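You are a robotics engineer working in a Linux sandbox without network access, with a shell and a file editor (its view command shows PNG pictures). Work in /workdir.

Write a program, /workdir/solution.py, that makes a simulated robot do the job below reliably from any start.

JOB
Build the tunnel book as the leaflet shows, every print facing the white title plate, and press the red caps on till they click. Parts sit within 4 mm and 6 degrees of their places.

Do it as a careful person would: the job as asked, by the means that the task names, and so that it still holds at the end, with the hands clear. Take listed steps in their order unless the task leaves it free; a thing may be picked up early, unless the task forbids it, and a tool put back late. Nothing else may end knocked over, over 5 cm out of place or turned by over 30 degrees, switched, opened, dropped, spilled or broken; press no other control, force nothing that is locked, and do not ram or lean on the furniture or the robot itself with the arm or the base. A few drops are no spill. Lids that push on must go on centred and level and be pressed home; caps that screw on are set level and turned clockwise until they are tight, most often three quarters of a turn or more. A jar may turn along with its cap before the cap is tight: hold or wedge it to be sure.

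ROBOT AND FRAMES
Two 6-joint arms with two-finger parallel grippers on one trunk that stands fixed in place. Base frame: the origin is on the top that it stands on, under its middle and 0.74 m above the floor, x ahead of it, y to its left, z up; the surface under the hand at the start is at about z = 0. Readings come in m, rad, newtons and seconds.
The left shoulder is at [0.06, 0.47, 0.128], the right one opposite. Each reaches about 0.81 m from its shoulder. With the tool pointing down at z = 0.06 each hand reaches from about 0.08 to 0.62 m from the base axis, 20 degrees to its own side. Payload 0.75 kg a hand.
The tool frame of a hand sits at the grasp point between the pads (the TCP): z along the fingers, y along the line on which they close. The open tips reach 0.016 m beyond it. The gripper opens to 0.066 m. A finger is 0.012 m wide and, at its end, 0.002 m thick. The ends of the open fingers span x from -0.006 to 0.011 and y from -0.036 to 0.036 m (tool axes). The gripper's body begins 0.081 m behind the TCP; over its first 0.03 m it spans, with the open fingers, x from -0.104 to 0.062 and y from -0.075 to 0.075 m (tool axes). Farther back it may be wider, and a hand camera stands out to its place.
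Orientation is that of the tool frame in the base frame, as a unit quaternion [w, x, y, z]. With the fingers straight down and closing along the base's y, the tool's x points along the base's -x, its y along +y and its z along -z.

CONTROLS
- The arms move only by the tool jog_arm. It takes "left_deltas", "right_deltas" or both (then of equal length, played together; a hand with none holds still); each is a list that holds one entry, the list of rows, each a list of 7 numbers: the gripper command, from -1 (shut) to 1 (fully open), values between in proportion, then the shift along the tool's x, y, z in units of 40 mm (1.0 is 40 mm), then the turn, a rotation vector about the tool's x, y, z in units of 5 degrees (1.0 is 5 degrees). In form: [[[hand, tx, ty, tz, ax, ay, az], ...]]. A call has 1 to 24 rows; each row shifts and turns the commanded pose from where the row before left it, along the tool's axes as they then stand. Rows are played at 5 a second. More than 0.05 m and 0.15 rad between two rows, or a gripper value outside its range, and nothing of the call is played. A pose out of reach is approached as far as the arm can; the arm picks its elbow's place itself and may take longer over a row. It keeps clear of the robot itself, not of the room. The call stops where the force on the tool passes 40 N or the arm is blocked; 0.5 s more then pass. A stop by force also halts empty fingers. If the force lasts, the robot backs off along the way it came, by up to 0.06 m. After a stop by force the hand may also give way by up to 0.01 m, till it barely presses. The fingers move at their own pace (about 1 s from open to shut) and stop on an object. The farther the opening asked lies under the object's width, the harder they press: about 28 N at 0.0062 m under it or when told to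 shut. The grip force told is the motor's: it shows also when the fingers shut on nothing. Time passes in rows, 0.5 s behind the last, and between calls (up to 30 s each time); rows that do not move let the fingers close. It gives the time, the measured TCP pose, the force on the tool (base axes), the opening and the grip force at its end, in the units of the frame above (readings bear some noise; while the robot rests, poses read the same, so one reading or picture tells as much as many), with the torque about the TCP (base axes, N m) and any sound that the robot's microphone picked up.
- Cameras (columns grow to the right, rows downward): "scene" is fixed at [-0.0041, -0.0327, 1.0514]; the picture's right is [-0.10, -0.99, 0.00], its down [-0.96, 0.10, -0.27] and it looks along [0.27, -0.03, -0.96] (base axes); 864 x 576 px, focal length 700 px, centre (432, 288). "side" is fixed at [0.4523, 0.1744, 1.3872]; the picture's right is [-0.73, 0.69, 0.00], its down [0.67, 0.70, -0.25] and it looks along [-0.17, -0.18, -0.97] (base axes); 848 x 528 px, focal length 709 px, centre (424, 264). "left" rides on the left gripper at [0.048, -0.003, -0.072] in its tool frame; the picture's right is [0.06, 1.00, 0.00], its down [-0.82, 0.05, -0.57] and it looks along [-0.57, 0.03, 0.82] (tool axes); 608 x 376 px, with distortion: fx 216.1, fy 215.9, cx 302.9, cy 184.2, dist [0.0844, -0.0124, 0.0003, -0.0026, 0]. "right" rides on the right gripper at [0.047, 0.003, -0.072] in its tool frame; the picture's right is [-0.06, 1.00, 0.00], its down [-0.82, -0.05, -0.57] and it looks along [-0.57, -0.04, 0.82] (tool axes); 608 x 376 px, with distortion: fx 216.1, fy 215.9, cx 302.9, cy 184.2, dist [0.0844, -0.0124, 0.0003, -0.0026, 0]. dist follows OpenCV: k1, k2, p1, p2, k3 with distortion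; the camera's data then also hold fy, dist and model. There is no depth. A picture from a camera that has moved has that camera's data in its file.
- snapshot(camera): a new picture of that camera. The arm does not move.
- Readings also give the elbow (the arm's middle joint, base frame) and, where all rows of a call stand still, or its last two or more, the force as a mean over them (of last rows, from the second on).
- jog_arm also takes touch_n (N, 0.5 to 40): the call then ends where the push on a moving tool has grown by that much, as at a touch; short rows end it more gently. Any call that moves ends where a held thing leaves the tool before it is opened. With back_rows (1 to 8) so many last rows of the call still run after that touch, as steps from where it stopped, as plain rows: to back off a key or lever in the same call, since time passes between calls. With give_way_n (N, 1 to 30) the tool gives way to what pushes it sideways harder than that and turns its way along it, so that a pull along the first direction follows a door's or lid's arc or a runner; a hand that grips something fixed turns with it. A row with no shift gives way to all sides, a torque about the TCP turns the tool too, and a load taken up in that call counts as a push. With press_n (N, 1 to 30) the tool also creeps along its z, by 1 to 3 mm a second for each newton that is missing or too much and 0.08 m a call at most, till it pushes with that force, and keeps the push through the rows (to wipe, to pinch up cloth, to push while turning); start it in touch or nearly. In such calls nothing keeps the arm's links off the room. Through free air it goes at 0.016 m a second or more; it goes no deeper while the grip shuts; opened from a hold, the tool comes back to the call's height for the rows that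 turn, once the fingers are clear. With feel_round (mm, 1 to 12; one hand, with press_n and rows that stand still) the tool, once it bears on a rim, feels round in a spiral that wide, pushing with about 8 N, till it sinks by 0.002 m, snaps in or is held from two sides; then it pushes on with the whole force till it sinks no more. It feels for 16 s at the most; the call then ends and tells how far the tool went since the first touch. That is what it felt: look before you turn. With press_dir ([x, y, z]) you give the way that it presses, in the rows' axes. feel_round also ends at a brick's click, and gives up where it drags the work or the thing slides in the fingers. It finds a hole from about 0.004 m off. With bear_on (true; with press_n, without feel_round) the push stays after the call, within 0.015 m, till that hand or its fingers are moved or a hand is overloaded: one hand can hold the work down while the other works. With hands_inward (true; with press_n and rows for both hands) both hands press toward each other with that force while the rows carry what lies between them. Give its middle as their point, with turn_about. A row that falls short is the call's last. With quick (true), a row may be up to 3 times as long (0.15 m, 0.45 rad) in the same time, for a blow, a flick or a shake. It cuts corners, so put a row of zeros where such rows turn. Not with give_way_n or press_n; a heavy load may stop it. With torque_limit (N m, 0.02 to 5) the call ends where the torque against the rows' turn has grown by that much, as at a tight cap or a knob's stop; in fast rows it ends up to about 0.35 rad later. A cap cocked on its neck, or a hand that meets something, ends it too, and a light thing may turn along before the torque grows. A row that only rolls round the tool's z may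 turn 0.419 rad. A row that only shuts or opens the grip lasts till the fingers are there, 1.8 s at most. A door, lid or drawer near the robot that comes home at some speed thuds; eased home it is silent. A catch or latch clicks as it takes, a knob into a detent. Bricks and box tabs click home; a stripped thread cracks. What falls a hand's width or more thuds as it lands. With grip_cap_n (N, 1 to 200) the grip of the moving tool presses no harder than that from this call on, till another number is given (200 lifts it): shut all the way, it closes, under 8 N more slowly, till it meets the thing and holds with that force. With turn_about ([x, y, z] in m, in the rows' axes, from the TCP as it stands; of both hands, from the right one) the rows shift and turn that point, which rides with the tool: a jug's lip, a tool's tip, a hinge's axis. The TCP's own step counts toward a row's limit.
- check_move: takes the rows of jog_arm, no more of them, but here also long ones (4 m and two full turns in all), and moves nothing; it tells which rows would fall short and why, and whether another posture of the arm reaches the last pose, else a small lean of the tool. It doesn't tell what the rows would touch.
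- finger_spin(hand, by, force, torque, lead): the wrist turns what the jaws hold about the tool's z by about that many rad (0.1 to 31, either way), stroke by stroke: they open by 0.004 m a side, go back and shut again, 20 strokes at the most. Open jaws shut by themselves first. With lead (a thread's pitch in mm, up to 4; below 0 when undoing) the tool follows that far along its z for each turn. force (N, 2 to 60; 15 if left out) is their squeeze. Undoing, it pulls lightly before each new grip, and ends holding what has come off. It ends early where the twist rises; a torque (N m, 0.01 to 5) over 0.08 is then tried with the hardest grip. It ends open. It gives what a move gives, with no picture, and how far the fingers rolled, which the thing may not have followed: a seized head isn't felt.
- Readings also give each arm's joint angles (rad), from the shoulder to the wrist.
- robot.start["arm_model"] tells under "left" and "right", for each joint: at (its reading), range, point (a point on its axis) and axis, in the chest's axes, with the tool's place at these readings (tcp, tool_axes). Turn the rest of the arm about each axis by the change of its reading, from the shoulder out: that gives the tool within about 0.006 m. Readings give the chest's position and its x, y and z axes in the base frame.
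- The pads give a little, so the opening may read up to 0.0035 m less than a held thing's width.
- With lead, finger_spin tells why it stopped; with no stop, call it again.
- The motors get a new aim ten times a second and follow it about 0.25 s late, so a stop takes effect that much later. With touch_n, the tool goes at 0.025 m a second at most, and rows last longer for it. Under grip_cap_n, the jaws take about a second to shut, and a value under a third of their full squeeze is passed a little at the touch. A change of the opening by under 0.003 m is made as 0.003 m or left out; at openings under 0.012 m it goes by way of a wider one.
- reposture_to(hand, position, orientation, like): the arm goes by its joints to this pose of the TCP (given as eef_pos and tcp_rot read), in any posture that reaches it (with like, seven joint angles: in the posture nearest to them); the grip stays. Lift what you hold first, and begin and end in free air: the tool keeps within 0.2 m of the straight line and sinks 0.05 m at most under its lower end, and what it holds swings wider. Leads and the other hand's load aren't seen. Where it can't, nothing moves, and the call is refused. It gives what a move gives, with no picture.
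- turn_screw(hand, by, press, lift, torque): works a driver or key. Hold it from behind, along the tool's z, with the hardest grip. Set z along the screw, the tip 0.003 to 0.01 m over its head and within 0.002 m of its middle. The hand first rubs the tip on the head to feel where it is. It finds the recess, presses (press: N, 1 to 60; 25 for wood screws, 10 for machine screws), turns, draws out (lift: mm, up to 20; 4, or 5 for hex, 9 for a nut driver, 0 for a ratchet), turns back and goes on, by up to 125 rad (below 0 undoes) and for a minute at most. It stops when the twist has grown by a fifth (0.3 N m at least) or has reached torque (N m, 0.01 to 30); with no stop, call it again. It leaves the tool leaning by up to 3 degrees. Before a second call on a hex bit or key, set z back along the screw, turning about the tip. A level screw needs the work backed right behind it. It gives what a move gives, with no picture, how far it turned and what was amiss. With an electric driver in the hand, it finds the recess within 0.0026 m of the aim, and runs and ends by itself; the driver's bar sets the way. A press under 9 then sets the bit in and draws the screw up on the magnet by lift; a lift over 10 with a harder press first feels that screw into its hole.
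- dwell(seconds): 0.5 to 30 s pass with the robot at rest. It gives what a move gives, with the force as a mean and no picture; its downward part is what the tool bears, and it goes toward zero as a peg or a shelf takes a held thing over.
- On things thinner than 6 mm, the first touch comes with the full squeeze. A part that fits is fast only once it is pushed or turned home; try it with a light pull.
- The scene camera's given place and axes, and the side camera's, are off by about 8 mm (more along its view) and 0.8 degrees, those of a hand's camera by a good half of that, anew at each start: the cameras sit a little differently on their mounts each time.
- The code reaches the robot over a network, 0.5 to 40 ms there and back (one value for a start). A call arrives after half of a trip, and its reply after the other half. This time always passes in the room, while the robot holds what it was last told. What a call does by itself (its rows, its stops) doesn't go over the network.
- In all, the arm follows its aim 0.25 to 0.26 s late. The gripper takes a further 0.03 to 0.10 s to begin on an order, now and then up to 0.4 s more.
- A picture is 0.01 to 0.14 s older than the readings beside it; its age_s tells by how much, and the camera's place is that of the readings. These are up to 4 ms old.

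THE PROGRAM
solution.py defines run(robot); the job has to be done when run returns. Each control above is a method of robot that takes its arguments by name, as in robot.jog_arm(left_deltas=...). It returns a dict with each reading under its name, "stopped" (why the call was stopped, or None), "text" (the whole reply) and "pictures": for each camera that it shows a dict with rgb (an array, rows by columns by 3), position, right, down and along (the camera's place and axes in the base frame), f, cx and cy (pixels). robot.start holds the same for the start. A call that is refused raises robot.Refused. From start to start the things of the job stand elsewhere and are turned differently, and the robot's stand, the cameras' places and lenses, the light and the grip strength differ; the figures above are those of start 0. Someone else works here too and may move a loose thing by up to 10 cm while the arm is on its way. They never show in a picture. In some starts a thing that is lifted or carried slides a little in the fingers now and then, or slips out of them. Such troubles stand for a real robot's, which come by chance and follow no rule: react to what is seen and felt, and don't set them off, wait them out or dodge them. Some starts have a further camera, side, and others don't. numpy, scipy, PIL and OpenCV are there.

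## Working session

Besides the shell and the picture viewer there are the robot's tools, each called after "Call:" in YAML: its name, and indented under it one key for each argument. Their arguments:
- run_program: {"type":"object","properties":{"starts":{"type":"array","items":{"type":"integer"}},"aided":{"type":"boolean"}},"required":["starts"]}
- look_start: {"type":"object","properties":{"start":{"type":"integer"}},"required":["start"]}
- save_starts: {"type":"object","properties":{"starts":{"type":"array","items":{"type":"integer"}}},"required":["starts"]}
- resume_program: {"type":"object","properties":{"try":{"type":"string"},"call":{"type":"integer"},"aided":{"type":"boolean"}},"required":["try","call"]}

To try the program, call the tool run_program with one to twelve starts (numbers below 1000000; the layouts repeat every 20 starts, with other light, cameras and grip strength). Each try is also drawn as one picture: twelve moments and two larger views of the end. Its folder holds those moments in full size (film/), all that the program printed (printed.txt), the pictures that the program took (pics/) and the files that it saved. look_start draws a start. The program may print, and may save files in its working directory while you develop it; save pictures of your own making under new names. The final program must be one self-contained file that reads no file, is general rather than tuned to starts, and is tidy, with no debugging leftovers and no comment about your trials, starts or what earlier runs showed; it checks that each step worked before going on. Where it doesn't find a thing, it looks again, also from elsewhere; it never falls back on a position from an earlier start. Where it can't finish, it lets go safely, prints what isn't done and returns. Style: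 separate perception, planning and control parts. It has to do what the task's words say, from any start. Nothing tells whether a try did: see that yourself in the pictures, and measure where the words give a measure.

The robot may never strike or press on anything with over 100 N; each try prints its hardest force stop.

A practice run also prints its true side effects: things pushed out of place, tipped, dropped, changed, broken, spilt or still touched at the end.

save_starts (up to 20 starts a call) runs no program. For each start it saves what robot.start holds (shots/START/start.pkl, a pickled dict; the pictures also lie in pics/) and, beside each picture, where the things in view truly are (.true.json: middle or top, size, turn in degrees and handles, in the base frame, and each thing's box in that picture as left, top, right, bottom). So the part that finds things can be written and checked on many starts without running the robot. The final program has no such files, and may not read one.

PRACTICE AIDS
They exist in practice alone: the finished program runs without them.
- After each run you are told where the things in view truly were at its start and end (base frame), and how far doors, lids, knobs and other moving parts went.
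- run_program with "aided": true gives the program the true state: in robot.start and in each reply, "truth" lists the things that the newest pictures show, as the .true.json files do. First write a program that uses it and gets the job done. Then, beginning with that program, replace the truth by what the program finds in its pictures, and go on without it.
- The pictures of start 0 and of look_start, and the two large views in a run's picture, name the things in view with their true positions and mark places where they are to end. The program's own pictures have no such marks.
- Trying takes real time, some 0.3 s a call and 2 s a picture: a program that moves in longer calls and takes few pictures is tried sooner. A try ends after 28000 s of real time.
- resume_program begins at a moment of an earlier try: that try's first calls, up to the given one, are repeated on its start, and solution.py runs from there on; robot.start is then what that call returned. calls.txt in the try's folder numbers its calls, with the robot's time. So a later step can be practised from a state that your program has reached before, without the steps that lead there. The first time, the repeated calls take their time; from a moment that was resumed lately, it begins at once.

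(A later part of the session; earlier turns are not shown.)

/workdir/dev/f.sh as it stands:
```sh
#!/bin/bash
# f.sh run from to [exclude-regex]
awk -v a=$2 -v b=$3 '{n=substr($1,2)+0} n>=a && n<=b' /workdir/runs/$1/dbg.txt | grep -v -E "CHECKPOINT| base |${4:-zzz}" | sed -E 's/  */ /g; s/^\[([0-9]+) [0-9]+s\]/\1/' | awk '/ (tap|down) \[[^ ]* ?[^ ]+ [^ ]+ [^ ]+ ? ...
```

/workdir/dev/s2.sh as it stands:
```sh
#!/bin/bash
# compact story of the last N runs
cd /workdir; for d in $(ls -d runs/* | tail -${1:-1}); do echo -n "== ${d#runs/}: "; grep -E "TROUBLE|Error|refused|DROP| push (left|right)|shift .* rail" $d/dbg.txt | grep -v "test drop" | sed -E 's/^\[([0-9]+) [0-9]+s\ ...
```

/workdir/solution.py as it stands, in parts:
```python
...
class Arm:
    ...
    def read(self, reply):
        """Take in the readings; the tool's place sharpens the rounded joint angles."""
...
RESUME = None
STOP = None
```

Call:
run_program:
  starts: [120,121,122,123,124,125,126,127,128,129,130,131]
  aided: false

```text
start 120: the program ran to its end; ended at 1007 s after 704 calls; force stops 0; side effects: none; picture: runs/050_start120/film.png
truly, at the start (base frame, m): black scene card middle [0.325, 0.2, 0.071], turned -90.0 degrees; green scene card middle [0.445, 0.2, 0.071], turned -90.0 degrees; teal scene card middle [0.245, 0.2, 0.071], turned -90.0 degrees; blue scene card middle [0.365, 0.2, 0.071], turned -90.0 degrees; purple scene card middle [0.285, 0.2, 0.071], turned -90.0 degrees; orange scene card middle [0.405, 0.2, 0.071], turned -90.0 degrees; pillar middle [0.255, -0.18, 0.08], turned 90.0 degrees; pillar middle [0.315, -0.18, 0.08], turned 90.0 degrees; pillar middle [0.375, -0.18, 0.08], turned 90.0 degrees; pillar middle [0.435, -0.18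, 0.08], turned 90.0 degrees; top rail middle [0.335, -0.302, 0.023], turned -90.0 degrees; top rail middle [0.383, -0.419, 0.019], turned -74.0 degrees; red end cap middle [0.185, -0.273, 0.009], turned 177.0 degrees; red end cap middle [0.159, -0.186, 0.009], turned 10.0 degrees; red end cap middle [0.506, -0.245, 0.027], turned 35.0 degrees; red end cap middle [0.472, -0.088, 0.027], turned 53.0 degrees
truly, at the end (base frame, m): black scene card middle [0.28, -0.029, 0.077], turned -90.0 degrees; green scene card middle [0.304, -0.03, 0.077], turned -90.0 degrees; teal scene card middle [0.323, -0.03, 0.077], turned -90.0 degrees; blue scene card middle [0.348, -0.03, 0.077], turned -90.0 degrees; purple scene card middle [0.37, -0.03, 0.077], turned -90.0 degrees; orange scene card middle [0.391, -0.03, 0.077], turned -90.0 degrees; pillar middle [0.263, -0.097, 0.086], turned 57.0 degrees; pillar middle [0.407, 0.039, 0.086], turned 85.0 degrees; pillar middle [0.263, 0.039, 0.086], turned 168.0 degrees; pillar middle [0.407, -0.097, 0.086], turned 137.0 degrees; top rail middle [0.335, -0.097, 0.135], turned -90.0 degrees; top rail middle [0.334, 0.039, 0.135], turned -90.0 degrees; red end cap middle [0.407, -0.097, 0.148], turned -163.0 degrees; red end cap middle [0.407, 0.039, 0.148], turned 91.0 degrees; red end cap middle [0.263, -0.097, 0.148], turned 35.0 degrees; red end cap middle [0.263, 0.039, 0.148], turned -14.0 degrees

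start 121: the program ran to its end; ended at 1066 s after 756 calls; force stops 0; side effects: none; picture: runs/050_start121/film.png
truly, at the start (base frame, m): black scene card middle [0.325, 0.25, 0.071], turned -90.0 degrees; green scene card middle [0.445, 0.25, 0.071], turned -90.0 degrees; teal scene card middle [0.245, 0.25, 0.071], turned -90.0 degrees; blue scene card middle [0.365, 0.25, 0.071], turned -90.0 degrees; purple scene card middle [0.285, 0.25, 0.071], turned -90.0 degrees; orange scene card middle [0.405, 0.25, 0.071], turned -90.0 degrees; pillar middle [0.255, -0.13, 0.08], turned 90.0 degrees; pillar middle [0.315, -0.13, 0.08], turned 90.0 degrees; pillar middle [0.375, -0.13, 0.08], turned 90.0 degrees; pillar middle [0.435, -0.13, 0.08], turned 90.0 degrees; top rail middle [0.345, -0.253, 0.023], turned -105.0 degrees; top rail middle [0.418, -0.335, 0.023], turned 98.0 degrees; red end cap middle [0.166, -0.232, 0.009], turned 78.0 degrees; red end cap middle [0.315, -0.192, 0.027], turned 90.0 degrees; red end cap middle [0.479, -0.182, 0.027], turned -34.0 degrees; red end cap middle [0.479, -0.038, 0.027], turned -51.0 degrees
truly, at the end (base frame, m): black scene card middle [0.28, 0.021, 0.077], turned -90.0 degrees; green scene card middle [0.304, 0.021, 0.077], turned -90.0 degrees; teal scene card middle [0.324, 0.02, 0.077], turned -90.0 degrees; blue scene card middle [0.348, 0.02, 0.077], turned -90.0 degrees; purple scene card middle [0.37, 0.021, 0.077], turned -90.0 degrees; orange scene card middle [0.392, 0.02, 0.077], turned -90.0 degrees; pillar middle [0.262, -0.047, 0.086], turned 43.0 degrees; pillar middle [0.406, 0.088, 0.086], turned 89.0 degrees; pillar middle [0.262, 0.088, 0.086], turned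 133.0 degrees; pillar middle [0.406, -0.048, 0.086], turned 163.0 degrees; top rail middle [0.334, -0.048, 0.135], turned -90.0 degrees; top rail middle [0.335, 0.089, 0.135], turned 90.0 degrees; red end cap middle [0.263, 0.088, 0.148], turned 97.0 degrees; red end cap middle [0.262, -0.047, 0.148], turned 109.0 degrees; red end cap middle [0.406, 0.088, 0.148], turned -168.0 degrees; slotted plinth middle [0.334, 0.02, 0.03], turned -90.0 degrees

start 122: the program ran to its end; ended at 1045 s after 749 calls; force stops 0; side effects: none; picture: runs/050_start122/film.png
truly, at the start (base frame, m): black scene card middle [0.325, 0.15, 0.071], turned -90.0 degrees; green scene card middle [0.445, 0.15, 0.071], turned -90.0 degrees; teal scene card middle [0.245, 0.15, 0.071], turned -90.0 degrees; blue scene card middle [0.365, 0.15, 0.071], turned -90.0 degrees; purple scene card middle [0.285, 0.15, 0.071], turned -90.0 degrees; orange scene card middle [0.405, 0.15, 0.071], turned -90.0 degrees; pillar middle [0.255, -0.23, 0.08], turned 90.0 degrees; pillar middle [0.315, -0.23, 0.08], turned 90.0 degrees; pillar middle [0.375, -0.23, 0.08], turned 90.0 degrees; pillar middle [0.435, -0.23, 0.08], turned 90.0 degrees; top rail middle [0.335, -0.352, 0.023], turned -90.0 degrees; top rail middle [0.431, -0.44, 0.023], turned 92.0 degrees; red end cap middle [0.16, -0.287, 0.009], turned -162.0 degrees; red end cap middle [0.206, -0.324, 0.027], turned 175.0 degrees; red end cap middle [0.478, -0.213, 0.027], turned -116.0 degrees; red end cap middle [0.512, -0.277, 0.027], turned -179.0 degrees
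truly, at the end (base frame, m): black scene card middle [0.279, -0.079, 0.077], turned -90.0 degrees; green scene card middle [0.303, -0.079, 0.077], turned -90.0 degrees; teal scene card middle [0.323, -0.079, 0.077], turned -90.0 degrees; blue scene card middle [0.347, -0.08, 0.077], turned -90.0 degrees; purple scene card middle [0.37, -0.081, 0.077], turned -90.0 degrees; orange scene card middle [0.392, -0.081, 0.077], turned -90.0 degrees; pillar middle [0.262, -0.148, 0.086], turned 133.0 degrees; pillar middle [0.407, -0.012, 0.086], turned 16.0 degrees; pillar middle [0.262, -0.012, 0.086], turned 90.0 degrees; pillar middle [0.406, -0.148, 0.086], turned 148.0 degrees; top rail middle [0.334, -0.148, 0.135], turned -90.0 degrees; top rail middle [0.334, -0.013, 0.135], turned 90.0 degrees; red end cap middle [0.406, -0.148, 0.148], turned -98.0 degrees; red end cap middle [0.262, -0.148, 0.148], turned -165.0 degrees; red end cap middle [0.407, -0.012, 0.148], turned 143.0 degrees; red end cap middle [0.262, -0.012, 0.148], turned -79.0 degrees

start 123: the program ran to its end; ended at 1078 s after 759 calls; force stops 0; side effects: none; picture: runs/050_start123/film.png
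truly, at the start (base frame, m): black scene card middle [0.325, 0.25, 0.071], turned -90.0 degrees; green scene card middle [0.445, 0.25, 0.071], turned -90.0 degrees; teal scene card middle [0.245, 0.25, 0.071], turned -90.0 degrees; blue scene card middle [0.365, 0.25, 0.071], turned -90.0 degrees; purple scene card middle [0.285, 0.25, 0.071], turned -90.0 degrees; orange scene card middle [0.405, 0.25, 0.071], turned -90.0 degrees; pillar middle [0.255, -0.13, 0.08], turned 90.0 degrees; pillar middle [0.315, -0.13, 0.08], turned 90.0 degrees; pillar middle [0.375, -0.13, 0.08], turned 90.0 degrees; pillar middle [0.435, -0.13, 0.08], turned 90.0 degrees; top rail middle [0.335, -0.252, 0.023], turned -90.0 degrees; top rail middle [0.357, -0.356, 0.023], turned -65.0 degrees; red end cap middle [0.163, -0.188, 0.009], turned -107.0 degrees; red end cap middle [0.232, -0.211, 0.027], turned -58.0 degrees; red end cap middle [0.501, -0.167, 0.027], turned 139.0 degrees; red end cap middle [0.474, 0.098, 0.027], turned -140.0 degrees
truly, at the end (base frame, m): black scene card middle [0.282, 0.021, 0.077], turned -90.0 degrees; green scene card middle [0.304, 0.021, 0.077], turned -90.0 degrees; teal scene card middle [0.322, 0.02, 0.077], turned -90.0 degrees; blue scene card middle [0.348, 0.02, 0.077], turned -90.0 degrees; purple scene card middle [0.37, 0.021, 0.077], turned -90.0 degrees; orange scene card middle [0.391, 0.02, 0.077], turned -90.0 degrees; pillar middle [0.263, -0.047, 0.086], turned 133.0 degrees; pillar middle [0.407, 0.088, 0.086], turned 26.0 degrees; pillar middle [0.263, 0.089, 0.086], turned 72.0 degrees; pillar middle [0.407, -0.048, 0.086], turned 146.0 degrees; top rail middle [0.335, -0.048, 0.135], turned 90.0 degrees; top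 rail middle [0.335, 0.089, 0.135], turned 90.0 degrees; red end cap middle [0.263, 0.088, 0.148], turned 87.0 degrees; red end cap middle [0.263, -0.047, 0.148], turned 22.0 degrees; red end cap middle [0.407, -0.048, 0.148], turned -161.0 degrees; red end cap middle [0.406, 0.088, 0.148], turned -172.0 degrees

start 124: the program ran to its end; ended at 1087 s after 692 calls; force stops 0; side effects: none; picture: runs/050_start124/film.png
truly, at the start (base frame, m): black scene card middle [0.275, 0.25, 0.071], turned -90.0 degrees; green scene card middle [0.395, 0.25, 0.071], turned -90.0 degrees; teal scene card middle [0.195, 0.25, 0.071], turned -90.0 degrees; blue scene card middle [0.315, 0.25, 0.071], turned -90.0 degrees; purple scene card middle [0.235, 0.25, 0.071], turned -90.0 degrees; orange scene card middle [0.355, 0.25, 0.071], turned -90.0 degrees; pillar middle [0.205, -0.13, 0.08], turned 90.0 degrees; pillar middle [0.265, -0.13, 0.08], turned 90.0 degrees; pillar middle [0.325, -0.13, 0.08], turned 90.0 degrees; pillar middle [0.385, -0.13, 0.08], turned 90.0 degrees; top rail middle [0.285, -0.252, 0.023], turned -90.0 degrees; top rail middle [0.376, -0.359, 0.023], turned 41.0 degrees; red end cap middle [0.168, -0.22, 0.027], turned -122.0 degrees; red end cap middle [0.109, -0.206, 0.009], turned 86.0 degrees; red end cap middle [0.405, 0.063, 0.027], turned 143.0 degrees; red end cap middle [0.453, 0.021, 0.027], turned -5.0 degrees
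truly, at the end (base frame, m): black scene card middle [0.227, 0.02, 0.077], turned -90.0 degrees; green scene card middle [0.252, 0.02, 0.077], turned -90.0 degrees; teal scene card middle [0.276, 0.021, 0.077], turned -90.0 degrees; blue scene card middle [0.298, 0.021, 0.077], turned -90.0 degrees; purple scene card middle [0.32, 0.019, 0.077], turned -90.0 degrees; orange scene card middle [0.342, 0.02, 0.077], turned -90.0 degrees; pillar middle [0.213, -0.048, 0.086], turned 90.0 degrees; pillar middle [0.357, 0.088, 0.086], turned 17.0 degrees; pillar middle [0.213, 0.088, 0.086], turned 90.0 degrees; pillar middle [0.356, -0.048, 0.086], turned 136.0 degrees; top rail middle [0.285, -0.048, 0.135], turned -90.0 degrees; top rail middle [0.285, 0.089, 0.135], turned -90.0 degrees; red end cap middle [0.213, -0.048, 0.148], turned -120.0 degrees; red end cap middle [0.213, 0.088, 0.148], turned -136.0 degrees; red end cap middle [0.356, 0.088, 0.148], turned -77.0 degrees; red end cap middle [0.356, -0.048, 0.148], turned 136.0 degrees

start 125: the program ran to its end; ended at 1125 s after 776 calls; force stops 0; side effects: none; picture: runs/050_start125/film.png
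truly, at the start (base frame, m): black scene card middle [0.325, 0.25, 0.071], turned -90.0 degrees; green scene card middle [0.445, 0.25, 0.071], turned -90.0 degrees; teal scene card middle [0.245, 0.25, 0.071], turned -90.0 degrees; blue scene card middle [0.365, 0.25, 0.071], turned -90.0 degrees; purple scene card middle [0.285, 0.25, 0.071], turned -90.0 degrees; orange scene card middle [0.405, 0.25, 0.071], turned -90.0 degrees; pillar middle [0.255, -0.13, 0.08], turned 90.0 degrees; pillar middle [0.315, -0.13, 0.08], turned 90.0 degrees; pillar middle [0.375, -0.13, 0.08], turned 90.0 degrees; pillar middle [0.435, -0.13, 0.08], turned 90.0 degrees; top rail middle [0.335, -0.252, 0.023], turned -90.0 degrees; top rail middle [0.367, -0.339, 0.023], turned -70.0 degrees; red end cap middle [0.17, -0.212, 0.009], turned -51.0 degrees; red end cap middle [0.14, -0.155, 0.009], turned 69.0 degrees; red end cap middle [0.486, 0.015, 0.027], turned 25.0 degrees; red end cap middle [0.473, -0.145, 0.027], turned -129.0 degrees
truly, at the end (base frame, m): black scene card middle [0.28, 0.021, 0.077], turned -90.0 degrees; green scene card middle [0.305, 0.02, 0.077], turned -90.0 degrees; teal scene card middle [0.327, 0.02, 0.077], turned -90.0 degrees; blue scene card middle [0.346, 0.02, 0.077], turned -90.0 degrees; purple scene card middle [0.371, 0.02, 0.077], turned -90.0 degrees; orange scene card middle [0.393, 0.02, 0.077], turned -90.0 degrees; pillar middle [0.263, -0.048, 0.086], turned 104.0 degrees; pillar middle [0.407, 0.088, 0.086], turned 16.0 degrees; pillar middle [0.263, 0.089, 0.086], turned 149.0 degrees; pillar middle [0.407, -0.048, 0.086], turned 165.0 degrees; top rail middle [0.335, -0.048, 0.135], turned -90.0 degrees; top rail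 middle [0.336, 0.088, 0.135], turned 89.0 degrees; red end cap middle [0.263, -0.048, 0.148], turned -51.0 degrees; red end cap middle [0.407, 0.088, 0.148], turned -7.0 degrees; red end cap middle [0.407, -0.048, 0.148], turned -116.0 degrees; red end cap middle [0.264, 0.089, 0.148], turned 172.0 degrees

start 126: the program ran to its end; ended at 992 s after 689 calls; force stops 0; side effects: none; picture: runs/050_start126/film.png
truly, at the start (base frame, m): black scene card middle [0.325, 0.25, 0.071], turned -90.0 degrees; green scene card middle [0.445, 0.25, 0.071], turned -90.0 degrees; teal scene card middle [0.245, 0.25, 0.071], turned -90.0 degrees; blue scene card middle [0.365, 0.25, 0.071], turned -90.0 degrees; purple scene card middle [0.285, 0.25, 0.071], turned -90.0 degrees; orange scene card middle [0.405, 0.25, 0.071], turned -90.0 degrees; pillar middle [0.255, -0.13, 0.08], turned 90.0 degrees; pillar middle [0.315, -0.13, 0.08], turned 90.0 degrees; pillar middle [0.375, -0.13, 0.08], turned 90.0 degrees; pillar middle [0.435, -0.13, 0.08], turned 90.0 degrees; top rail middle [0.335, -0.252, 0.023], turned -90.0 degrees; top rail middle [0.364, -0.348, 0.023], turned -50.0 degrees; red end cap middle [0.171, -0.14, 0.009], turned -174.0 degrees; red end cap middle [0.223, -0.238, 0.027], turned 179.0 degrees; red end cap middle [0.465, 0.017, 0.027], turned -135.0 degrees; red end cap middle [0.511, -0.181, 0.027], turned -147.0 degrees
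truly, at the end (base frame, m): black scene card middle [0.28, 0.02, 0.077], turned -90.0 degrees; green scene card middle [0.304, 0.021, 0.077], turned -90.0 degrees; teal scene card middle [0.326, 0.019, 0.077], turned -90.0 degrees; blue scene card middle [0.347, 0.019, 0.077], turned -90.0 degrees; purple scene card middle [0.37, 0.019, 0.077], turned -90.0 degrees; orange scene card middle [0.392, 0.019, 0.077], turned -90.0 degrees; pillar middle [0.262, -0.048, 0.086], turned 103.0 degrees; pillar middle [0.407, 0.088, 0.086], turned 25.0 degrees; pillar middle [0.263, 0.089, 0.086], turned 90.0 degrees; pillar middle [0.407, -0.049, 0.086], turned 165.0 degrees; top rail middle [0.335, -0.049, 0.135], turned -90.0 degrees; top rail middle [0.335, 0.089, 0.135], turned 90.0 degrees; red end cap middle [0.263, 0.089, 0.148], turned -15.0 degrees; red end cap middle [0.262, -0.048, 0.148], turned 176.0 degrees; red end cap middle [0.407, 0.088, 0.148], turned 67.0 degrees; red end cap middle [0.406, -0.049, 0.148], turned 48.0 degrees

start 127: the program ran to its end; ended at 1148 s after 749 calls; force stops 0; side effects: none; picture: runs/050_start127/film.png
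truly, at the start (base frame, m): black scene card middle [0.325, 0.25, 0.071], turned -90.0 degrees; green scene card middle [0.445, 0.25, 0.071], turned -90.0 degrees; teal scene card middle [0.245, 0.25, 0.071], turned -90.0 degrees; blue scene card middle [0.365, 0.25, 0.071], turned -90.0 degrees; purple scene card middle [0.285, 0.25, 0.071], turned -90.0 degrees; orange scene card middle [0.405, 0.25, 0.071], turned -90.0 degrees; pillar middle [0.255, -0.13, 0.08], turned 90.0 degrees; pillar middle [0.315, -0.13, 0.08], turned 90.0 degrees; pillar middle [0.375, -0.13, 0.08], turned 90.0 degrees; pillar middle [0.435, -0.13, 0.08], turned 90.0 degrees; top rail middle [0.335, -0.252, 0.023], turned -90.0 degrees; top rail middle [0.335, -0.318, 0.023], turned -90.0 degrees; red end cap middle [0.159, -0.22, 0.009], turned 33.0 degrees; red end cap middle [0.156, -0.198, 0.009], turned 20.0 degrees; red end cap middle [0.481, -0.144, 0.027], turned -52.0 degrees; red end cap middle [0.488, -0.069, 0.027], turned -24.0 degrees
truly, at the end (base frame, m): black scene card middle [0.28, 0.019, 0.077], turned -90.0 degrees; green scene card middle [0.304, 0.02, 0.077], turned -90.0 degrees; teal scene card middle [0.323, 0.02, 0.077], turned -90.0 degrees; blue scene card middle [0.345, 0.021, 0.077], turned -90.0 degrees; purple scene card middle [0.37, 0.02, 0.077], turned -90.0 degrees; orange scene card middle [0.392, 0.02, 0.077], turned -90.0 degrees; pillar middle [0.263, -0.048, 0.086], turned 46.0 degrees; pillar middle [0.406, 0.088, 0.086], turned 60.0 degrees; pillar middle [0.262, 0.088, 0.086], turned 112.0 degrees; pillar middle [0.407, -0.047, 0.086], turned 165.0 degrees; top rail middle [0.334, 0.089, 0.135], turned 90.0 degrees; top rail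 middle [0.334, -0.048, 0.135], turned -89.0 degrees; red end cap middle [0.262, 0.088, 0.148], turned -27.0 degrees; red end cap middle [0.406, 0.088, 0.148], turned 83.0 degrees; red end cap middle [0.263, -0.048, 0.148], turned -12.0 degrees; red end cap middle [0.407, -0.047, 0.148], turned -164.0 degrees

start 128: the program ran to its end; ended at 1176 s after 773 calls; force stops 0; side effects: none; picture: runs/050_start128/film.png
truly, at the start (base frame, m): black scene card middle [0.325, 0.25, 0.071], turned -90.0 degrees; green scene card middle [0.445, 0.25, 0.071], turned -90.0 degrees; teal scene card middle [0.245, 0.25, 0.071], turned -90.0 degrees; blue scene card middle [0.365, 0.25, 0.071], turned -90.0 degrees; purple scene card middle [0.285, 0.25, 0.071], turned -90.0 degrees; orange scene card middle [0.405, 0.25, 0.071], turned -90.0 degrees; pillar middle [0.255, -0.13, 0.08], turned 90.0 degrees; pillar middle [0.315, -0.13, 0.08], turned 90.0 degrees; pillar middle [0.375, -0.13, 0.08], turned 90.0 degrees; pillar middle [0.435, -0.13, 0.08], turned 90.0 degrees; top rail middle [0.335, -0.252, 0.023], turned -90.0 degrees; top rail middle [0.335, -0.318, 0.023], turned -90.0 degrees; red end cap middle [0.32, -0.209, 0.027], turned 25.0 degrees; red end cap middle [0.177, -0.208, 0.009], turned -52.0 degrees; red end cap middle [0.515, -0.133, 0.027], turned -14.0 degrees; red end cap middle [0.496, -0.034, 0.027], turned 74.0 degrees
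truly, at the end (base frame, m): black scene card middle [0.28, 0.02, 0.077], turned -90.0 degrees; green scene card middle [0.304, 0.021, 0.077], turned -90.0 degrees; teal scene card middle [0.324, 0.02, 0.077], turned -90.0 degrees; blue scene card middle [0.348, 0.02, 0.077], turned -90.0 degrees; purple scene card middle [0.368, 0.02, 0.077], turned -90.0 degrees; orange scene card middle [0.39, 0.02, 0.077], turned -90.0 degrees; pillar middle [0.263, -0.047, 0.086], turned 134.0 degrees; pillar middle [0.406, 0.089, 0.086], turned 78.0 degrees; pillar middle [0.263, 0.089, 0.086], turned -178.0 degrees; pillar middle [0.407, -0.047, 0.086], turned 145.0 degrees; top rail middle [0.335, 0.089, 0.135], turned -90.0 degrees; top rail middle [0.335, -0.048, 0.135], turned 90.0 degrees; red end cap middle [0.263, -0.047, 0.148], turned 128.0 degrees; red end cap middle [0.263, 0.089, 0.148], turned 67.0 degrees; red end cap middle [0.407, -0.047, 0.148], turned 24.0 degrees; red end cap middle [0.406, 0.089, 0.148], turned 180.0 degrees

start 129: the program ran to its end; ended at 1020 s after 714 calls; force stops 0; side effects: none; picture: runs/050_start129/film.png
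truly, at the start (base frame, m): black scene card middle [0.325, 0.25, 0.071], turned -90.0 degrees; green scene card middle [0.445, 0.25, 0.071], turned -90.0 degrees; teal scene card middle [0.245, 0.25, 0.071], turned -90.0 degrees; blue scene card middle [0.365, 0.25, 0.071], turned -90.0 degrees; purple scene card middle [0.285, 0.25, 0.071], turned -90.0 degrees; orange scene card middle [0.405, 0.25, 0.071], turned -90.0 degrees; pillar middle [0.255, -0.13, 0.08], turned 90.0 degrees; pillar middle [0.315, -0.13, 0.08], turned 90.0 degrees; pillar middle [0.375, -0.13, 0.08], turned 90.0 degrees; pillar middle [0.435, -0.13, 0.08], turned 90.0 degrees; top rail middle [0.466, -0.247, 0.023], turned 84.0 degrees; top rail middle [0.427, -0.341, 0.023], turned -104.0 degrees; red end cap middle [0.161, -0.171, 0.009], turned 84.0 degrees; red end cap middle [0.255, -0.236, 0.027], turned -34.0 degrees; red end cap middle [0.497, -0.171, 0.027], turned -69.0 degrees; red end cap middle [0.502, -0.086, 0.027], turned -26.0 degrees
truly, at the end (base frame, m): black scene card middle [0.28, 0.02, 0.077], turned -90.0 degrees; green scene card middle [0.302, 0.021, 0.077], turned -90.0 degrees; teal scene card middle [0.326, 0.021, 0.077], turned -90.0 degrees; blue scene card middle [0.348, 0.02, 0.077], turned -90.0 degrees; purple scene card middle [0.368, 0.02, 0.077], turned -90.0 degrees; orange scene card middle [0.392, 0.02, 0.077], turned -90.0 degrees; pillar middle [0.263, -0.047, 0.086], turned 41.0 degrees; pillar middle [0.407, 0.088, 0.086], turned 121.0 degrees; pillar middle [0.263, 0.089, 0.086], turned 144.0 degrees; pillar middle [0.407, -0.048, 0.086], turned 163.0 degrees; top rail middle [0.336, 0.089, 0.135], turned -90.0 degrees; top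 rail middle [0.335, -0.048, 0.135], turned -90.0 degrees; red end cap middle [0.263, 0.089, 0.148], turned -149.0 degrees; red end cap middle [0.263, -0.047, 0.148], turned -34.0 degrees; red end cap middle [0.407, -0.048, 0.148], turned 12.0 degrees; red end cap middle [0.407, 0.088, 0.148], turned -86.0 degrees

start 130: the program ran to its end; ended at 1056 s after 726 calls; force stops 0; side effects: none; picture: runs/050_start130/film.png
truly, at the start (base frame, m): black scene card middle [0.275, 0.2, 0.071], turned -90.0 degrees; green scene card middle [0.395, 0.2, 0.071], turned -90.0 degrees; teal scene card middle [0.195, 0.2, 0.071], turned -90.0 degrees; blue scene card middle [0.315, 0.2, 0.071], turned -90.0 degrees; purple scene card middle [0.235, 0.2, 0.071], turned -90.0 degrees; orange scene card middle [0.355, 0.2, 0.071], turned -90.0 degrees; pillar middle [0.205, -0.18, 0.08], turned 90.0 degrees; pillar middle [0.265, -0.18, 0.08], turned 90.0 degrees; pillar middle [0.325, -0.18, 0.08], turned 90.0 degrees; pillar middle [0.385, -0.18, 0.08], turned 90.0 degrees; top rail middle [0.356, -0.301, 0.023], turned 105.0 degrees; top rail middle [0.285, -0.368, 0.023], turned -90.0 degrees; red end cap middle [0.177, -0.289, 0.027], turned 149.0 degrees; red end cap middle [0.117, -0.235, 0.009], turned -83.0 degrees; red end cap middle [0.431, -0.064, 0.027], turned -45.0 degrees; red end cap middle [0.442, -0.014, 0.027], turned -79.0 degrees
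truly, at the end (base frame, m): black scene card middle [0.23, -0.029, 0.077], turned -90.0 degrees; green scene card middle [0.252, -0.03, 0.077], turned -90.0 degrees; teal scene card middle [0.276, -0.03, 0.077], turned -90.0 degrees; blue scene card middle [0.298, -0.03, 0.077], turned -90.0 degrees; purple scene card middle [0.32, -0.03, 0.077], turned -90.0 degrees; orange scene card middle [0.34, -0.03, 0.077], turned -90.0 degrees; pillar middle [0.213, -0.097, 0.086], turned 83.0 degrees; pillar middle [0.357, 0.039, 0.086], turned 146.0 degrees; pillar middle [0.213, 0.039, 0.086], turned -148.0 degrees; pillar middle [0.357, -0.098, 0.086], turned -173.0 degrees; top rail middle [0.285, 0.039, 0.135], turned -90.0 degrees; top rail middle [0.284, -0.097, 0.135], turned -90.0 degrees; red end cap middle [0.213, -0.098, 0.148], turned 150.0 degrees; red end cap middle [0.213, 0.039, 0.148], turned -165.0 degrees; red end cap middle [0.357, -0.098, 0.148], turned 168.0 degrees; red end cap middle [0.357, 0.039, 0.148], turned 1.0 degrees

start 131: the program ran to its end; ended at 948 s after 674 calls; force stops 0; side effects: none; picture: runs/050_start131/film.png
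truly, at the start (base frame, m): black scene card middle [0.325, 0.25, 0.071], turned -90.0 degrees; green scene card middle [0.445, 0.25, 0.071], turned -90.0 degrees; teal scene card middle [0.245, 0.25, 0.071], turned -90.0 degrees; blue scene card middle [0.365, 0.25, 0.071], turned -90.0 degrees; purple scene card middle [0.285, 0.25, 0.071], turned -90.0 degrees; orange scene card middle [0.405, 0.25, 0.071], turned -90.0 degrees; pillar middle [0.255, -0.13, 0.08], turned 90.0 degrees; pillar middle [0.315, -0.13, 0.08], turned 90.0 degrees; pillar middle [0.375, -0.13, 0.08], turned 90.0 degrees; pillar middle [0.435, -0.13, 0.08], turned 90.0 degrees; top rail middle [0.335, -0.252, 0.023], turned -90.0 degrees; top rail middle [0.403, -0.349, 0.023], turned -104.0 degrees; red end cap middle [0.185, -0.156, 0.009], turned 81.0 degrees; red end cap middle [0.177, -0.198, 0.009], turned 20.0 degrees; red end cap middle [0.375, -0.192, 0.027], turned 90.0 degrees; red end cap middle [0.494, -0.121, 0.027], turned 167.0 degrees
truly, at the end (base frame, m): black scene card middle [0.278, 0.02, 0.077], turned -90.0 degrees; green scene card middle [0.304, 0.02, 0.077], turned -90.0 degrees; teal scene card middle [0.324, 0.02, 0.077], turned -90.0 degrees; blue scene card middle [0.348, 0.02, 0.077], turned -90.0 degrees; purple scene card middle [0.368, 0.019, 0.077], turned -90.0 degrees; orange scene card middle [0.392, 0.02, 0.077], turned -90.0 degrees; pillar middle [0.263, -0.048, 0.086], turned 104.0 degrees; pillar middle [0.408, 0.088, 0.086], turned 16.0 degrees; pillar middle [0.264, 0.088, 0.086], turned 56.0 degrees; pillar middle [0.407, -0.048, 0.086], turned 165.0 degrees; top rail middle [0.334, -0.048, 0.135], turned -90.0 degrees; top rail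 middle [0.335, 0.089, 0.135], turned 90.0 degrees; red end cap middle [0.264, 0.088, 0.148], turned 142.0 degrees; red end cap middle [0.407, -0.048, 0.148], turned -121.0 degrees; red end cap middle [0.262, -0.048, 0.148], turned 110.0 degrees; red end cap middle [0.408, 0.088, 0.148], turned -160.0 degrees
```

```bash
cd /workdir; dev/s2.sh 12; for d in runs/050_*; do echo -n "$d: "; cat $d/printed.txt | head -3; echo; done; grep -E "STEP|confirm cap|push " runs/050_start121/dbg.txt | tail -28 | cut -c1-150
```

```text
== 050_start120: 68 shift r rail [ 48 -388 14.7];

== 050_start121: 68 shift r rail [ 83 -354 18.3];79 the right arm  the held thing left the tool; the ;88 shift r rail [ 83 -353 18 ];617 a cap isn't where it was;

== 050_start122: 63 shift r rail [ 96 -359 18.9];662 a cap didn't go over its pin;

== 050_start123: 67 shift r rail [ 22 -376 18.5];227 a card didn't find its slot;574 a cap isn't where it was;713 a pin wasn't seen;

== 050_start124: 69 shift r rail [ 91 -379 18.3];492 a rail didn't go over its pins;

== 050_start125: 71 shift r rail [ 31 -358 18.3];587 a cap didn't go over its pin;692 the fingers met something at a cap;

== 050_start126: 70 shift r rail [ 29 -367 18.4];

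== 050_start127: 74 shift r rail [ -0 -271 18.3];

== 050_start128: 76 shift r rail [ 0 -272 18.7];679 the right arm has no way there;715 a cap didn't go over its pin;

== 050_start129: 74 shift r rail [ 131 -266 18 ];

== 050_start130: 66 shift r rail [ 71 -270 18.3];524 a rail didn't go over its pins;548 a cap isn't where it was;

== 050_start131: 68 shift r rail [ 68 -368 18.5];

runs/050_start120: 
runs/050_start121: 
runs/050_start122: 
runs/050_start123: 
runs/050_start124: 
runs/050_start125: 
runs/050_start126: 
runs/050_start127: 
runs/050_start128: 
runs/050_start129: 
runs/050_start130: 
runs/050_start131: 
[447 649s] STEP 15 pillar 3 0
[479 697s] STEP 16 pillar 4 0
[512 737s] STEP 17 rail 1 0
[545 788s] STEP 18 rail 2 0
[571 825s] STEP 19 cap 1 0
[604 870s]   confirm cap 46 48 [ 0.7  0.4  0.2 -1.   0.8 -0.2] False
[608 876s]   push 5.00 [-0.2 -0.6 -1. ] [ 2.3 -2.  13.9] False
[609 877s]   push 7.50 [-0.5 -0.8 -1. ] [ 6.8 -8.  21.3] False
[610 878s]   push 10.00 [-0.3 -0.4 -1.9] [ 3.8 -5.7 22.3] True
[614 882s]   confirm cap 41 48 [-0.2 -0.1 -0.1 -2.   0.4  0.2] True
[614 882s] STEP 20 cap 2 0
[617 890s] STEP 20 cap 2 1
[658 941s]   confirm cap 45 48 [ 0.8 -1.6  0.9  4.   0.2  0.2] False
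[662 947s]   push 5.00 [ 0.1 -0.3 -0.7] [ 4.  -6.6 19.8] False
[663 948s]   push 7.50 [-0.8 -0.1 -0.7] [ 0.8 -3.  19.4] False
[664 948s]   push 10.00 [-1.   0.5 -1.7] [-1.4  2.2 18.4] True
[668 952s]   confirm cap 48 48 [-0.3  0.9 -0.4 -1.1 -0.3  0. ] True
[668 952s] STEP 21 cap 3 0
[704 1001s]   confirm cap 47 48 [ 0.4 -0.2  2.2 -4.5 -6.8  1. ] False
[708 1007s]   push 5.00 [-2.2  1.  -2.1] [-3.9 -6.7 10.6] False
[709 1008s]   push 7.50 [-2.6  0.9 -3. ] [ -5.8 -10.   12.2] True
[713 1012s]   confirm cap 48 48 [ 0.5 -0.1  0.7  0.4 -3.5  1.2] True
[713 1012s] STEP 22 cap 4 0
[744 1047s]   confirm cap 46 48 [ 0.5  0.4  1.4 -5.6 -0.2 -0.5] False
[749 1053s]   push 5.00 [-0.2 -1.4 -1.4] [ -4.  -10.3   9.6] False
[750 1054s]   push 7.50 [-0.3 -1.1 -2.4] [-2.6 -7.  13.9] True
[754 1058s]   confirm cap 48 48 [-0.3 -0.1 -0.3  1.7 -0.5  0.8] True
[754 1058s] STEP 23 clearing the hands 0
```

View /workdir/runs/050_start121/film.png

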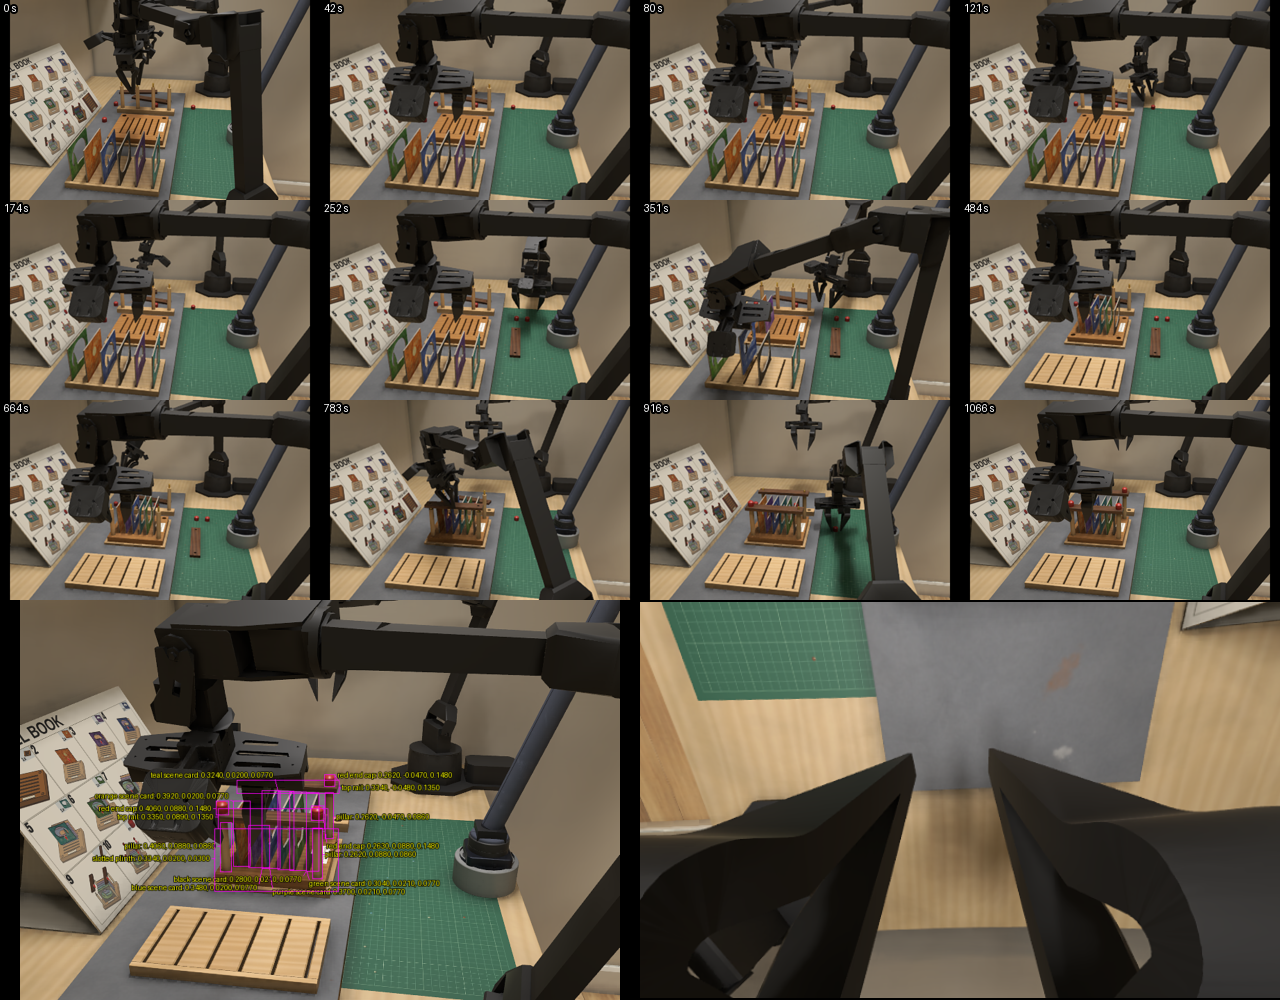

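```bash
cd /workdir && ls runs/050_start121/pics | grep png | tail -8; python3 - <<'E'
import glob,cv2,numpy as np
fs=sorted(glob.glob('/workdir/runs/050_start121/pics/*_right.png'))
print(fs[-9:])
ims=[cv2.imread(f) for f in fs[-9:]]
sel=[ims[i] for i in (0,1,-2,-1)]
cv2.imwrite('/workdir/v/c121.png',np.vstack([np.hstack(sel[:2]),np.hstack(sel[2:])]))
E
for r in "123 200 232" "124 470 500" "130 505 530" "122 650 666" "125 575 590" "125 680 696" "128 670 720"; do set -- $r; echo "--- $1"; dev/f.sh 050_start$1 $2 $3 "go |locate|settled|down|allot" | cut -c1-150; done
```

```text
768_right.png
772_right.png
782_right.png
789_right.png
792_right.png
794_right.png
800_right.png
810_right.png
['/workdir/runs/050_start121/pics/759_right.png', '/workdir/runs/050_start121/pics/768_right.png', '/workdir/runs/050_start121/pics/772_right.png', '/workdir/runs/050_start121/pics/782_right.png', '/workdir/runs/050_start121/pics/789_right.png', '/workdir/runs/050_start121/pics/792_right.png', '/workdir/runs/050_start121/pics/794_right.png', '/workdir/runs/050_start121/pics/800_right.png', '/workdir/runs/050_start121/pics/810_right.png']
--- 123
200 in hand 91 98 [ 0.1 -1.4 0.8 -15.7 -0.1 -2.8] at [-10.9 0.9 31. ]
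200 seen [ 0.2 0.3 -11.9 0. 1.6 -9.9]
205 confirm teal 39 49 [-0.2 0.4 0.4 9. 7.7 -1.5] False
205 STEP 11 the green card 0
210 gripped 2.30
215 in hand 78 91 [ -0.1 -1. 1.1 -17.1 -2. -4.4] at [-29.2 -7.8 73. ]
[-31.6 50.7 40.8] [-32.6 49.8 39.8] [-33.3 50.9 39.3] [-34.7 51.1 39.2] [-34.9 51.8 38.3] [-35. 51.1 38. ] 
223 peck [-2.1 -4.5 -4. -3.2 -2.3 11.3]
224 deeper [-3. -6.1 -7.1 -3.4 -3.8 8.9]
226 in hand 85 103 [-0.1 3.9 1.2 47. -0.7 -6. ] at [-36.2 -1. 44.1]
226 checked [-2.8 -2. -3.3 -3.8 -0.2 7.6]
227 TROUBLE a card didn't find its slot
227 STEP 11 the green card 1
230 in hand 76 96 [-0.1 2.6 -0.6 26.9 -1.5 -6.6] at [-30.1 0.5 69.9]
--- 124
474 pin 102 110 [-1. -2.3 0. ] [ 72. 68.5 147.1]
476 pin 98 110 [0.6 0.4 0. ] [-71.9 69.3 147. ]
479 before rail 69 69 [ 0.1 3.1 0.1 4.8 -0.7 -0.5]
483 gripped 30.70
488 in hand 56 61 [ 0.7 0.2 -0.5 -1.1 -4.4 2.1] at [ 0.7 69.4 161.5]
491 in hand 58 61 [ 0.1 -0. -0.2 -4.2 66. 0.9] at [ 0.7 68.3 142.9]
491 ends [ 0.5 -0.2 8.3 0.8 -1. 17.6]
492 STEP 17 rail 1 1
494 in hand 60 61 [-0. -0. 0. -1.4 1.7 0.3] at [ 91.9 36.9 177.9]
494 pin 23 23 [-0.2 0. 0. ] [ 71.8 68.5 147.1]
496 in hand 58 61 [-0.1 0. -0. -0.7 -1.2 -0.4] at [-51. 37.9 178.2]
496 pin 19 21 [-0.2 0.2 -0. ] [-72.1 69.5 147. ]
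498 in hand 59 61 [-0.1 0.1 -0.2 6.6 -4.2 -1.2] at [ -0.9 68.6 164.4]
--- 130
505 pin 74 110 [0.9 2. 0. ] [ 74.3 -65.6 147.1]
507 pin 89 110 [ 0.6 -0.7 0. ] [-71.5 -67.8 147.1]
510 before rail 72 76 [ 0.5 0.1 -0.8 1.7 -4.8 -0.5]
515 gripped 31.00
519 in hand 57 62 [ 0.6 0.1 0.4 1.7 7.7 -4.6] at [ 1.9 -68.3 166.1]
523 in hand 54 63 [ 0.3 -0.1 -0.2 2.2 -68.7 5.3] at [ 3.1 -65.4 142.2]
523 ends [ 1.5 1.2 17.4 1.8 1.3 7. ]
524 STEP 18 rail 2 1
526 in hand 56 63 [-0.3 -0.3 1. -9.2 15.3 3. ] at [ 91. -38. 185.9]
526 pin 28 83 [ 2.1 -4.3 -0.1] [ 76.4 -69.9 147. ]
528 in hand 60 63 [ 0.2 0.2 -0.5 3.1 -5.4 -2.7] at [ 95.8 -29.9 186.6]
528 pin 91 110 [-1.7 -2.1 0. ] [ 72.6 -67.7 147.1]
530 in hand 58 63 [ 0.1 -0.1 0.6 -1.8 8. 1.2] at [-52.6 -35.9 179.6]
530 pin 11 45 [ 5.6 -5.8 -0.4] [-65.9 -73.6 146.7]
--- 122
654 in hand 23 28 [ 0.5 0.3 -1.2 -11.4 55.3 -1.4] at [ 49.2 -67.3 139. ]
657 in hand 29 29 [ -0.1 0.2 -0. 10.9 -19.7 0.3] at [ 90.4 -51.2 168.3]
657 pin 36 56 [-0.6 0.1 0. ] [ 71. -68.1 147.1]
660 cap at [1.1 1.2 6.9] False
661 cap at [1.2 1.2 5.3] False
662 STEP 21 cap 3 1
663 in hand 29 30 [ 0.8 1. 0.8 107.8 -117.6 3.2] at [ 72.4 -67.3 170.5]
665 in hand 27 29 [ 0.2 0.3 0.2 50.1 -17.7 2.4] at [-183.8 -49.1 41.8]
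--- 125
578 in hand 27 31 [ -1.3 -1.1 -1.1 -56.3 78.5 10.5] at [ 46.7 65.2 139.1]
581 in hand 27 31 [-0.2 0.1 -0. -0.2 12.4 2.9] at [ 61.5 45. 163.8]
581 pin 40 56 [-0.4 -0.8 0.1] [ 72.6 67.7 147.1]
585 cap at [ 0.5 -1.1 8.1] False
586 cap at [ 0.2 -0.3 8.1] False
587 STEP 19 cap 1 1
588 in hand 32 32 [ 0.3 -0.5 0.1 -75.4 -21.4 -17.4] at [ 73.2 65.7 171.8]
--- 125
681 confirm cap 46 48 [-0.3 1. -0.2 -1.3 -1.4 -0.4] True
681 STEP 21 cap 3 0
686 before cap 48 48 [-0.3 0.5 -1.1 -6.2 -2.2 -0.1]
692 TROUBLE the fingers met something at a cap
692 STEP 21 cap 3 1
694 before cap 48 48 [-0.3 0.6 0.4 1.4 0.5 0.3]
--- 128
672 in hand 29 29 [ 0.1 0.1 -0. -4.6 -11.3 -1.2] at [ 84.2 -87.3 171.8]
672 pin 43 56 [-0.1 0. 0. ] [ 71.7 -67.6 147. ]
677 cap at [-1.4 -1.6 6.5] False
678 cap at [-0.5 -0.6 2.1] False
679 TROUBLE the right arm has no way there
679 STEP 21 cap 3 1
685 push 5.00 [ 0.6 -1.5 -2.6] [ 2.5 2.4 15.7] False
686 push 7.50 [ 1.3 -1.4 -3.8] [ 8.2 9.5 23. ] True
690 confirm cap 48 48 [ 0. -0.7 -0.5 -3. -0.7 -0.4] True
690 STEP 22 cap 4 0
692 before cap 45 48 [-0.6 -0.3 -0.2 -1.2 -2.6 -0.4]
695 gripped 16.80
699 in hand 24 27 [ 0.2 0.4 0.3 -11.8 5.6 -0. ] at [-47.3 -66.6 165.7]
705 in hand 27 28 [ 0. 0.3 -0.6 -8.8 0.1 0. ] at [-47.6 -66.8 139. ]
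708 in hand 28 28 [ 0.1 0.1 0.1 5.4 -7.5 -0.1] at [-58.8 -44.2 166.4]
708 pin 18 56 [-0.9 -1.2 -0. ] [-72.9 -67.9 147. ]
710 in hand 27 27 [ 0.1 -0.1 0. -2.6 2. 0. ] at [-56.7 -38.2 168.8]
710 pin 23 56 [-0.5 -1.9 -0. ] [-72.5 -68.6 147. ]
713 cap at [1.2 1.8 7.1] False
714 cap at [1.8 2. 6. ] False
715 STEP 22 cap 4 1
716 in hand 29 30 [ 0.4 0.8 0.6 99.6 -51.4 -0.7] at [-69.8 -65.9 170.6]
718 in hand 29 30 [-0. 0.2 0.1 41. 2. -0.1] at [-186.3 -153.7 40.5]
```

View /workdir/v/c121.png

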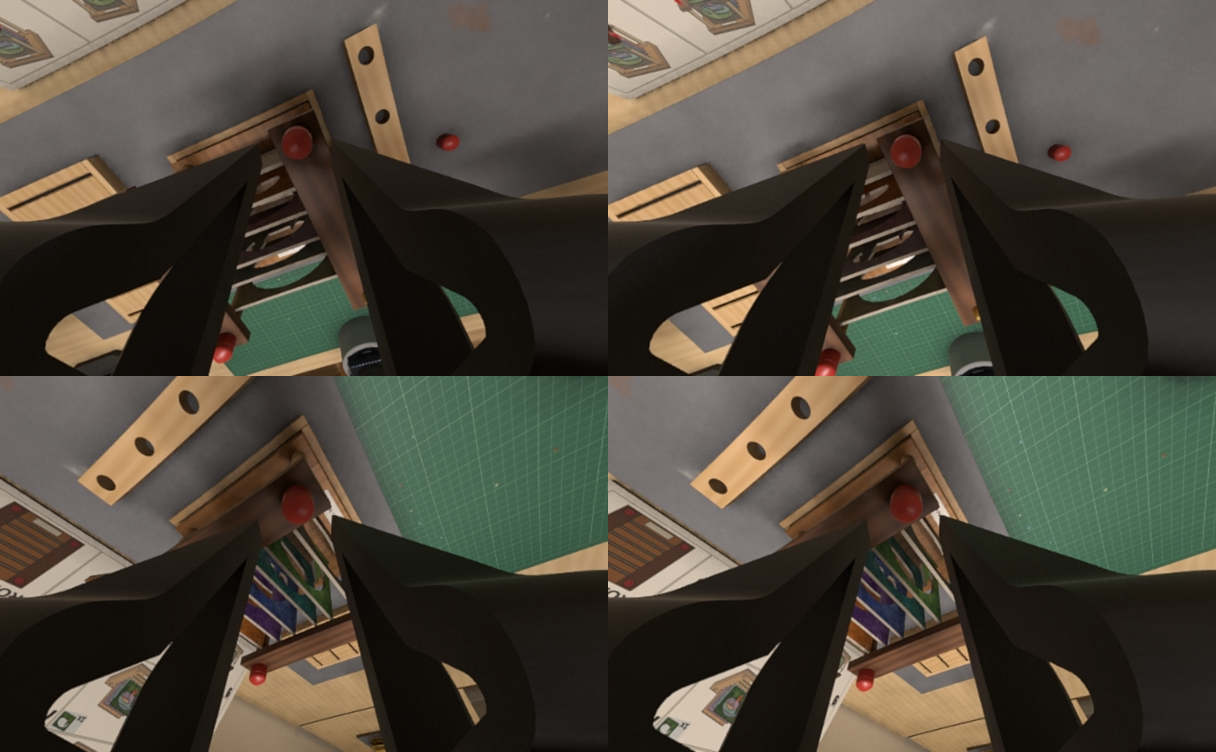

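```bash
cd /workdir && cp -r src src_050 && cat dev/final.py && python3 dev/final.py && cat > dev/lint.py <<'E'
import ast, collections, re, sys
src=open('/workdir/solution.py').read(); t=ast.parse(src)
loads=collections.Counter(); defs=[]
for n in ast.walk(t):
    if isinstance(n,ast.Name) and isinstance(n.ctx,ast.Load): loads[n.id]+=1
    if isinstance(n,ast.Attribute):
        if isinstance(n.ctx,ast.Load): loads[n.attr]+=1
        else: defs.append((n.attr,n.lineno))
    if isinstance(n,(ast.FunctionDef,ast.ClassDef)): defs.append((n.name,n.lineno))
    if isinstance(n,(ast.Import,ast.ImportFrom)): defs+=[(a.asname or a.name,n.lineno) for a in n.names]
for scope in [t]+[n for n in ast.walk(t) if isinstance(n,ast.ClassDef)]:
    for s in scope.body:
        if isinstance(s,ast.Assign): defs+=[(x.id,x.lineno) for g in s.targets for x in ast.walk(g) if isinstance(x,ast.Name)]
print('unused:',sorted({d for d in defs if not loads[d[0]] and not d[0].startswith('__')}))
for f in ast.walk(t):
    if isinstance(f,ast.FunctionDef):
        used={n.id for n in ast.walk(f) if isinstance(n,ast.Name) and isinstance(n.ctx,ast.Load)}|{n.target.id for n in ast.walk(f) if isinstance(n,ast.AugAssign) and isinstance(n.target,ast.Name)}
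        st={n.id for n in ast.walk(f) if isinstance(n,ast.Name) and isinstance(n.ctx,ast.Store)}|{a.arg for a in f.args.args}|{n.name for n in ast.walk(f) if isinstance(n,ast.ExceptHandler) and n.name}
        u=st-used-{'_','self'}
        if u: print('local unused',f.name,u)
import builtins
known={d for d,_ in defs}|set(dir(builtins))|{n.id for n in ast.walk(t) if isinstance(n,ast.Name) and isinstance(n.ctx,ast.Store)}|{n.arg for n in ast.walk(t) if isinstance(n,ast.arg)}|{n.name for n in ast.walk(t) if isinstance(n,ast.ExceptHandler)}
print('undefined:',{n.id for n in ast.walk(t) if isinstance(n,ast.Name)}-known)
print('lines',src.count('\n'),'longest',max(map(len,src.split('\n'))),'over 130:',sum(len(l)>130 for l in src.split('\n')))
for i,l in enumerate(src.split('\n'),1):
    if re.search(r'dbg|keep\(|checkpoint|RESUME|STOP|truth|open\(|pickle|print\(|ncall|note\(',l): print(i,l.strip()[:140])
E
python3 dev/lint.py
```

```text
"""Builds the clean solution.py from src/."""
import re, ast, sys
s = ''.join(open(f'/workdir/src/{f}.py').read() for f in ('a_head', 'b_vision', 'c_parts', 'd_plan', 'e_control', 'f_job'))
s = re.sub(r"        def note\(label\):\n.*\n\n", "", s)
s = re.sub(r"(?m)^ *(dbg|keep|checkpoint|note)\(.*\n", "", s)
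for a, b in [("steps[self.finished:STOP]", "steps[self.finished:]"), ("self.attempt(step, label)", "self.attempt(step)"),
             ("def attempt(self, step, label=''):", "def attempt(self, step):"),
             ("for count in range(tries):", "for _ in range(tries):"), (" as refusal:", ":"),
             ("    builder = restore() if RESUME else Builder(robot)\n    builder.build()\n", "    Builder(robot).build()\n"),
             ("""    def __init__(self, robot):
        super().__init__(robot)
        self.finished = 0

""", ""),
             ("for label, step in steps[self.finished:]:", "for finished, (_, step) in enumerate(steps):"),
             ("steps[self.finished:]", "steps[finished:]"), ("            self.finished += 1\n", "")]:
    assert s.count(a) == 1, (a, s.count(a))
    s = s.replace(a, b)
tree = ast.parse(s)
for word in ('dbg', 'keep(', 'checkpoint', 'RESUME', 'STOP', 'ncall', 'truth', 'open('):
    assert word not in s, word
open(sys.argv[1] if len(sys.argv) > 1 else '/workdir/solution.py', 'w').write(s)
print(len(s.splitlines()), 'lines; longest', max(map(len, s.splitlines())))
2362 lines; longest 137
unused: [('run', 2361)]
local unused base_outline {'eye'}
undefined: set()
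lines 2362 longest 137 over 130: 9
2119 print(f"Stopped: {trouble}. Not done: " + ", ".join(label for label, _ in steps[finished:]))
```

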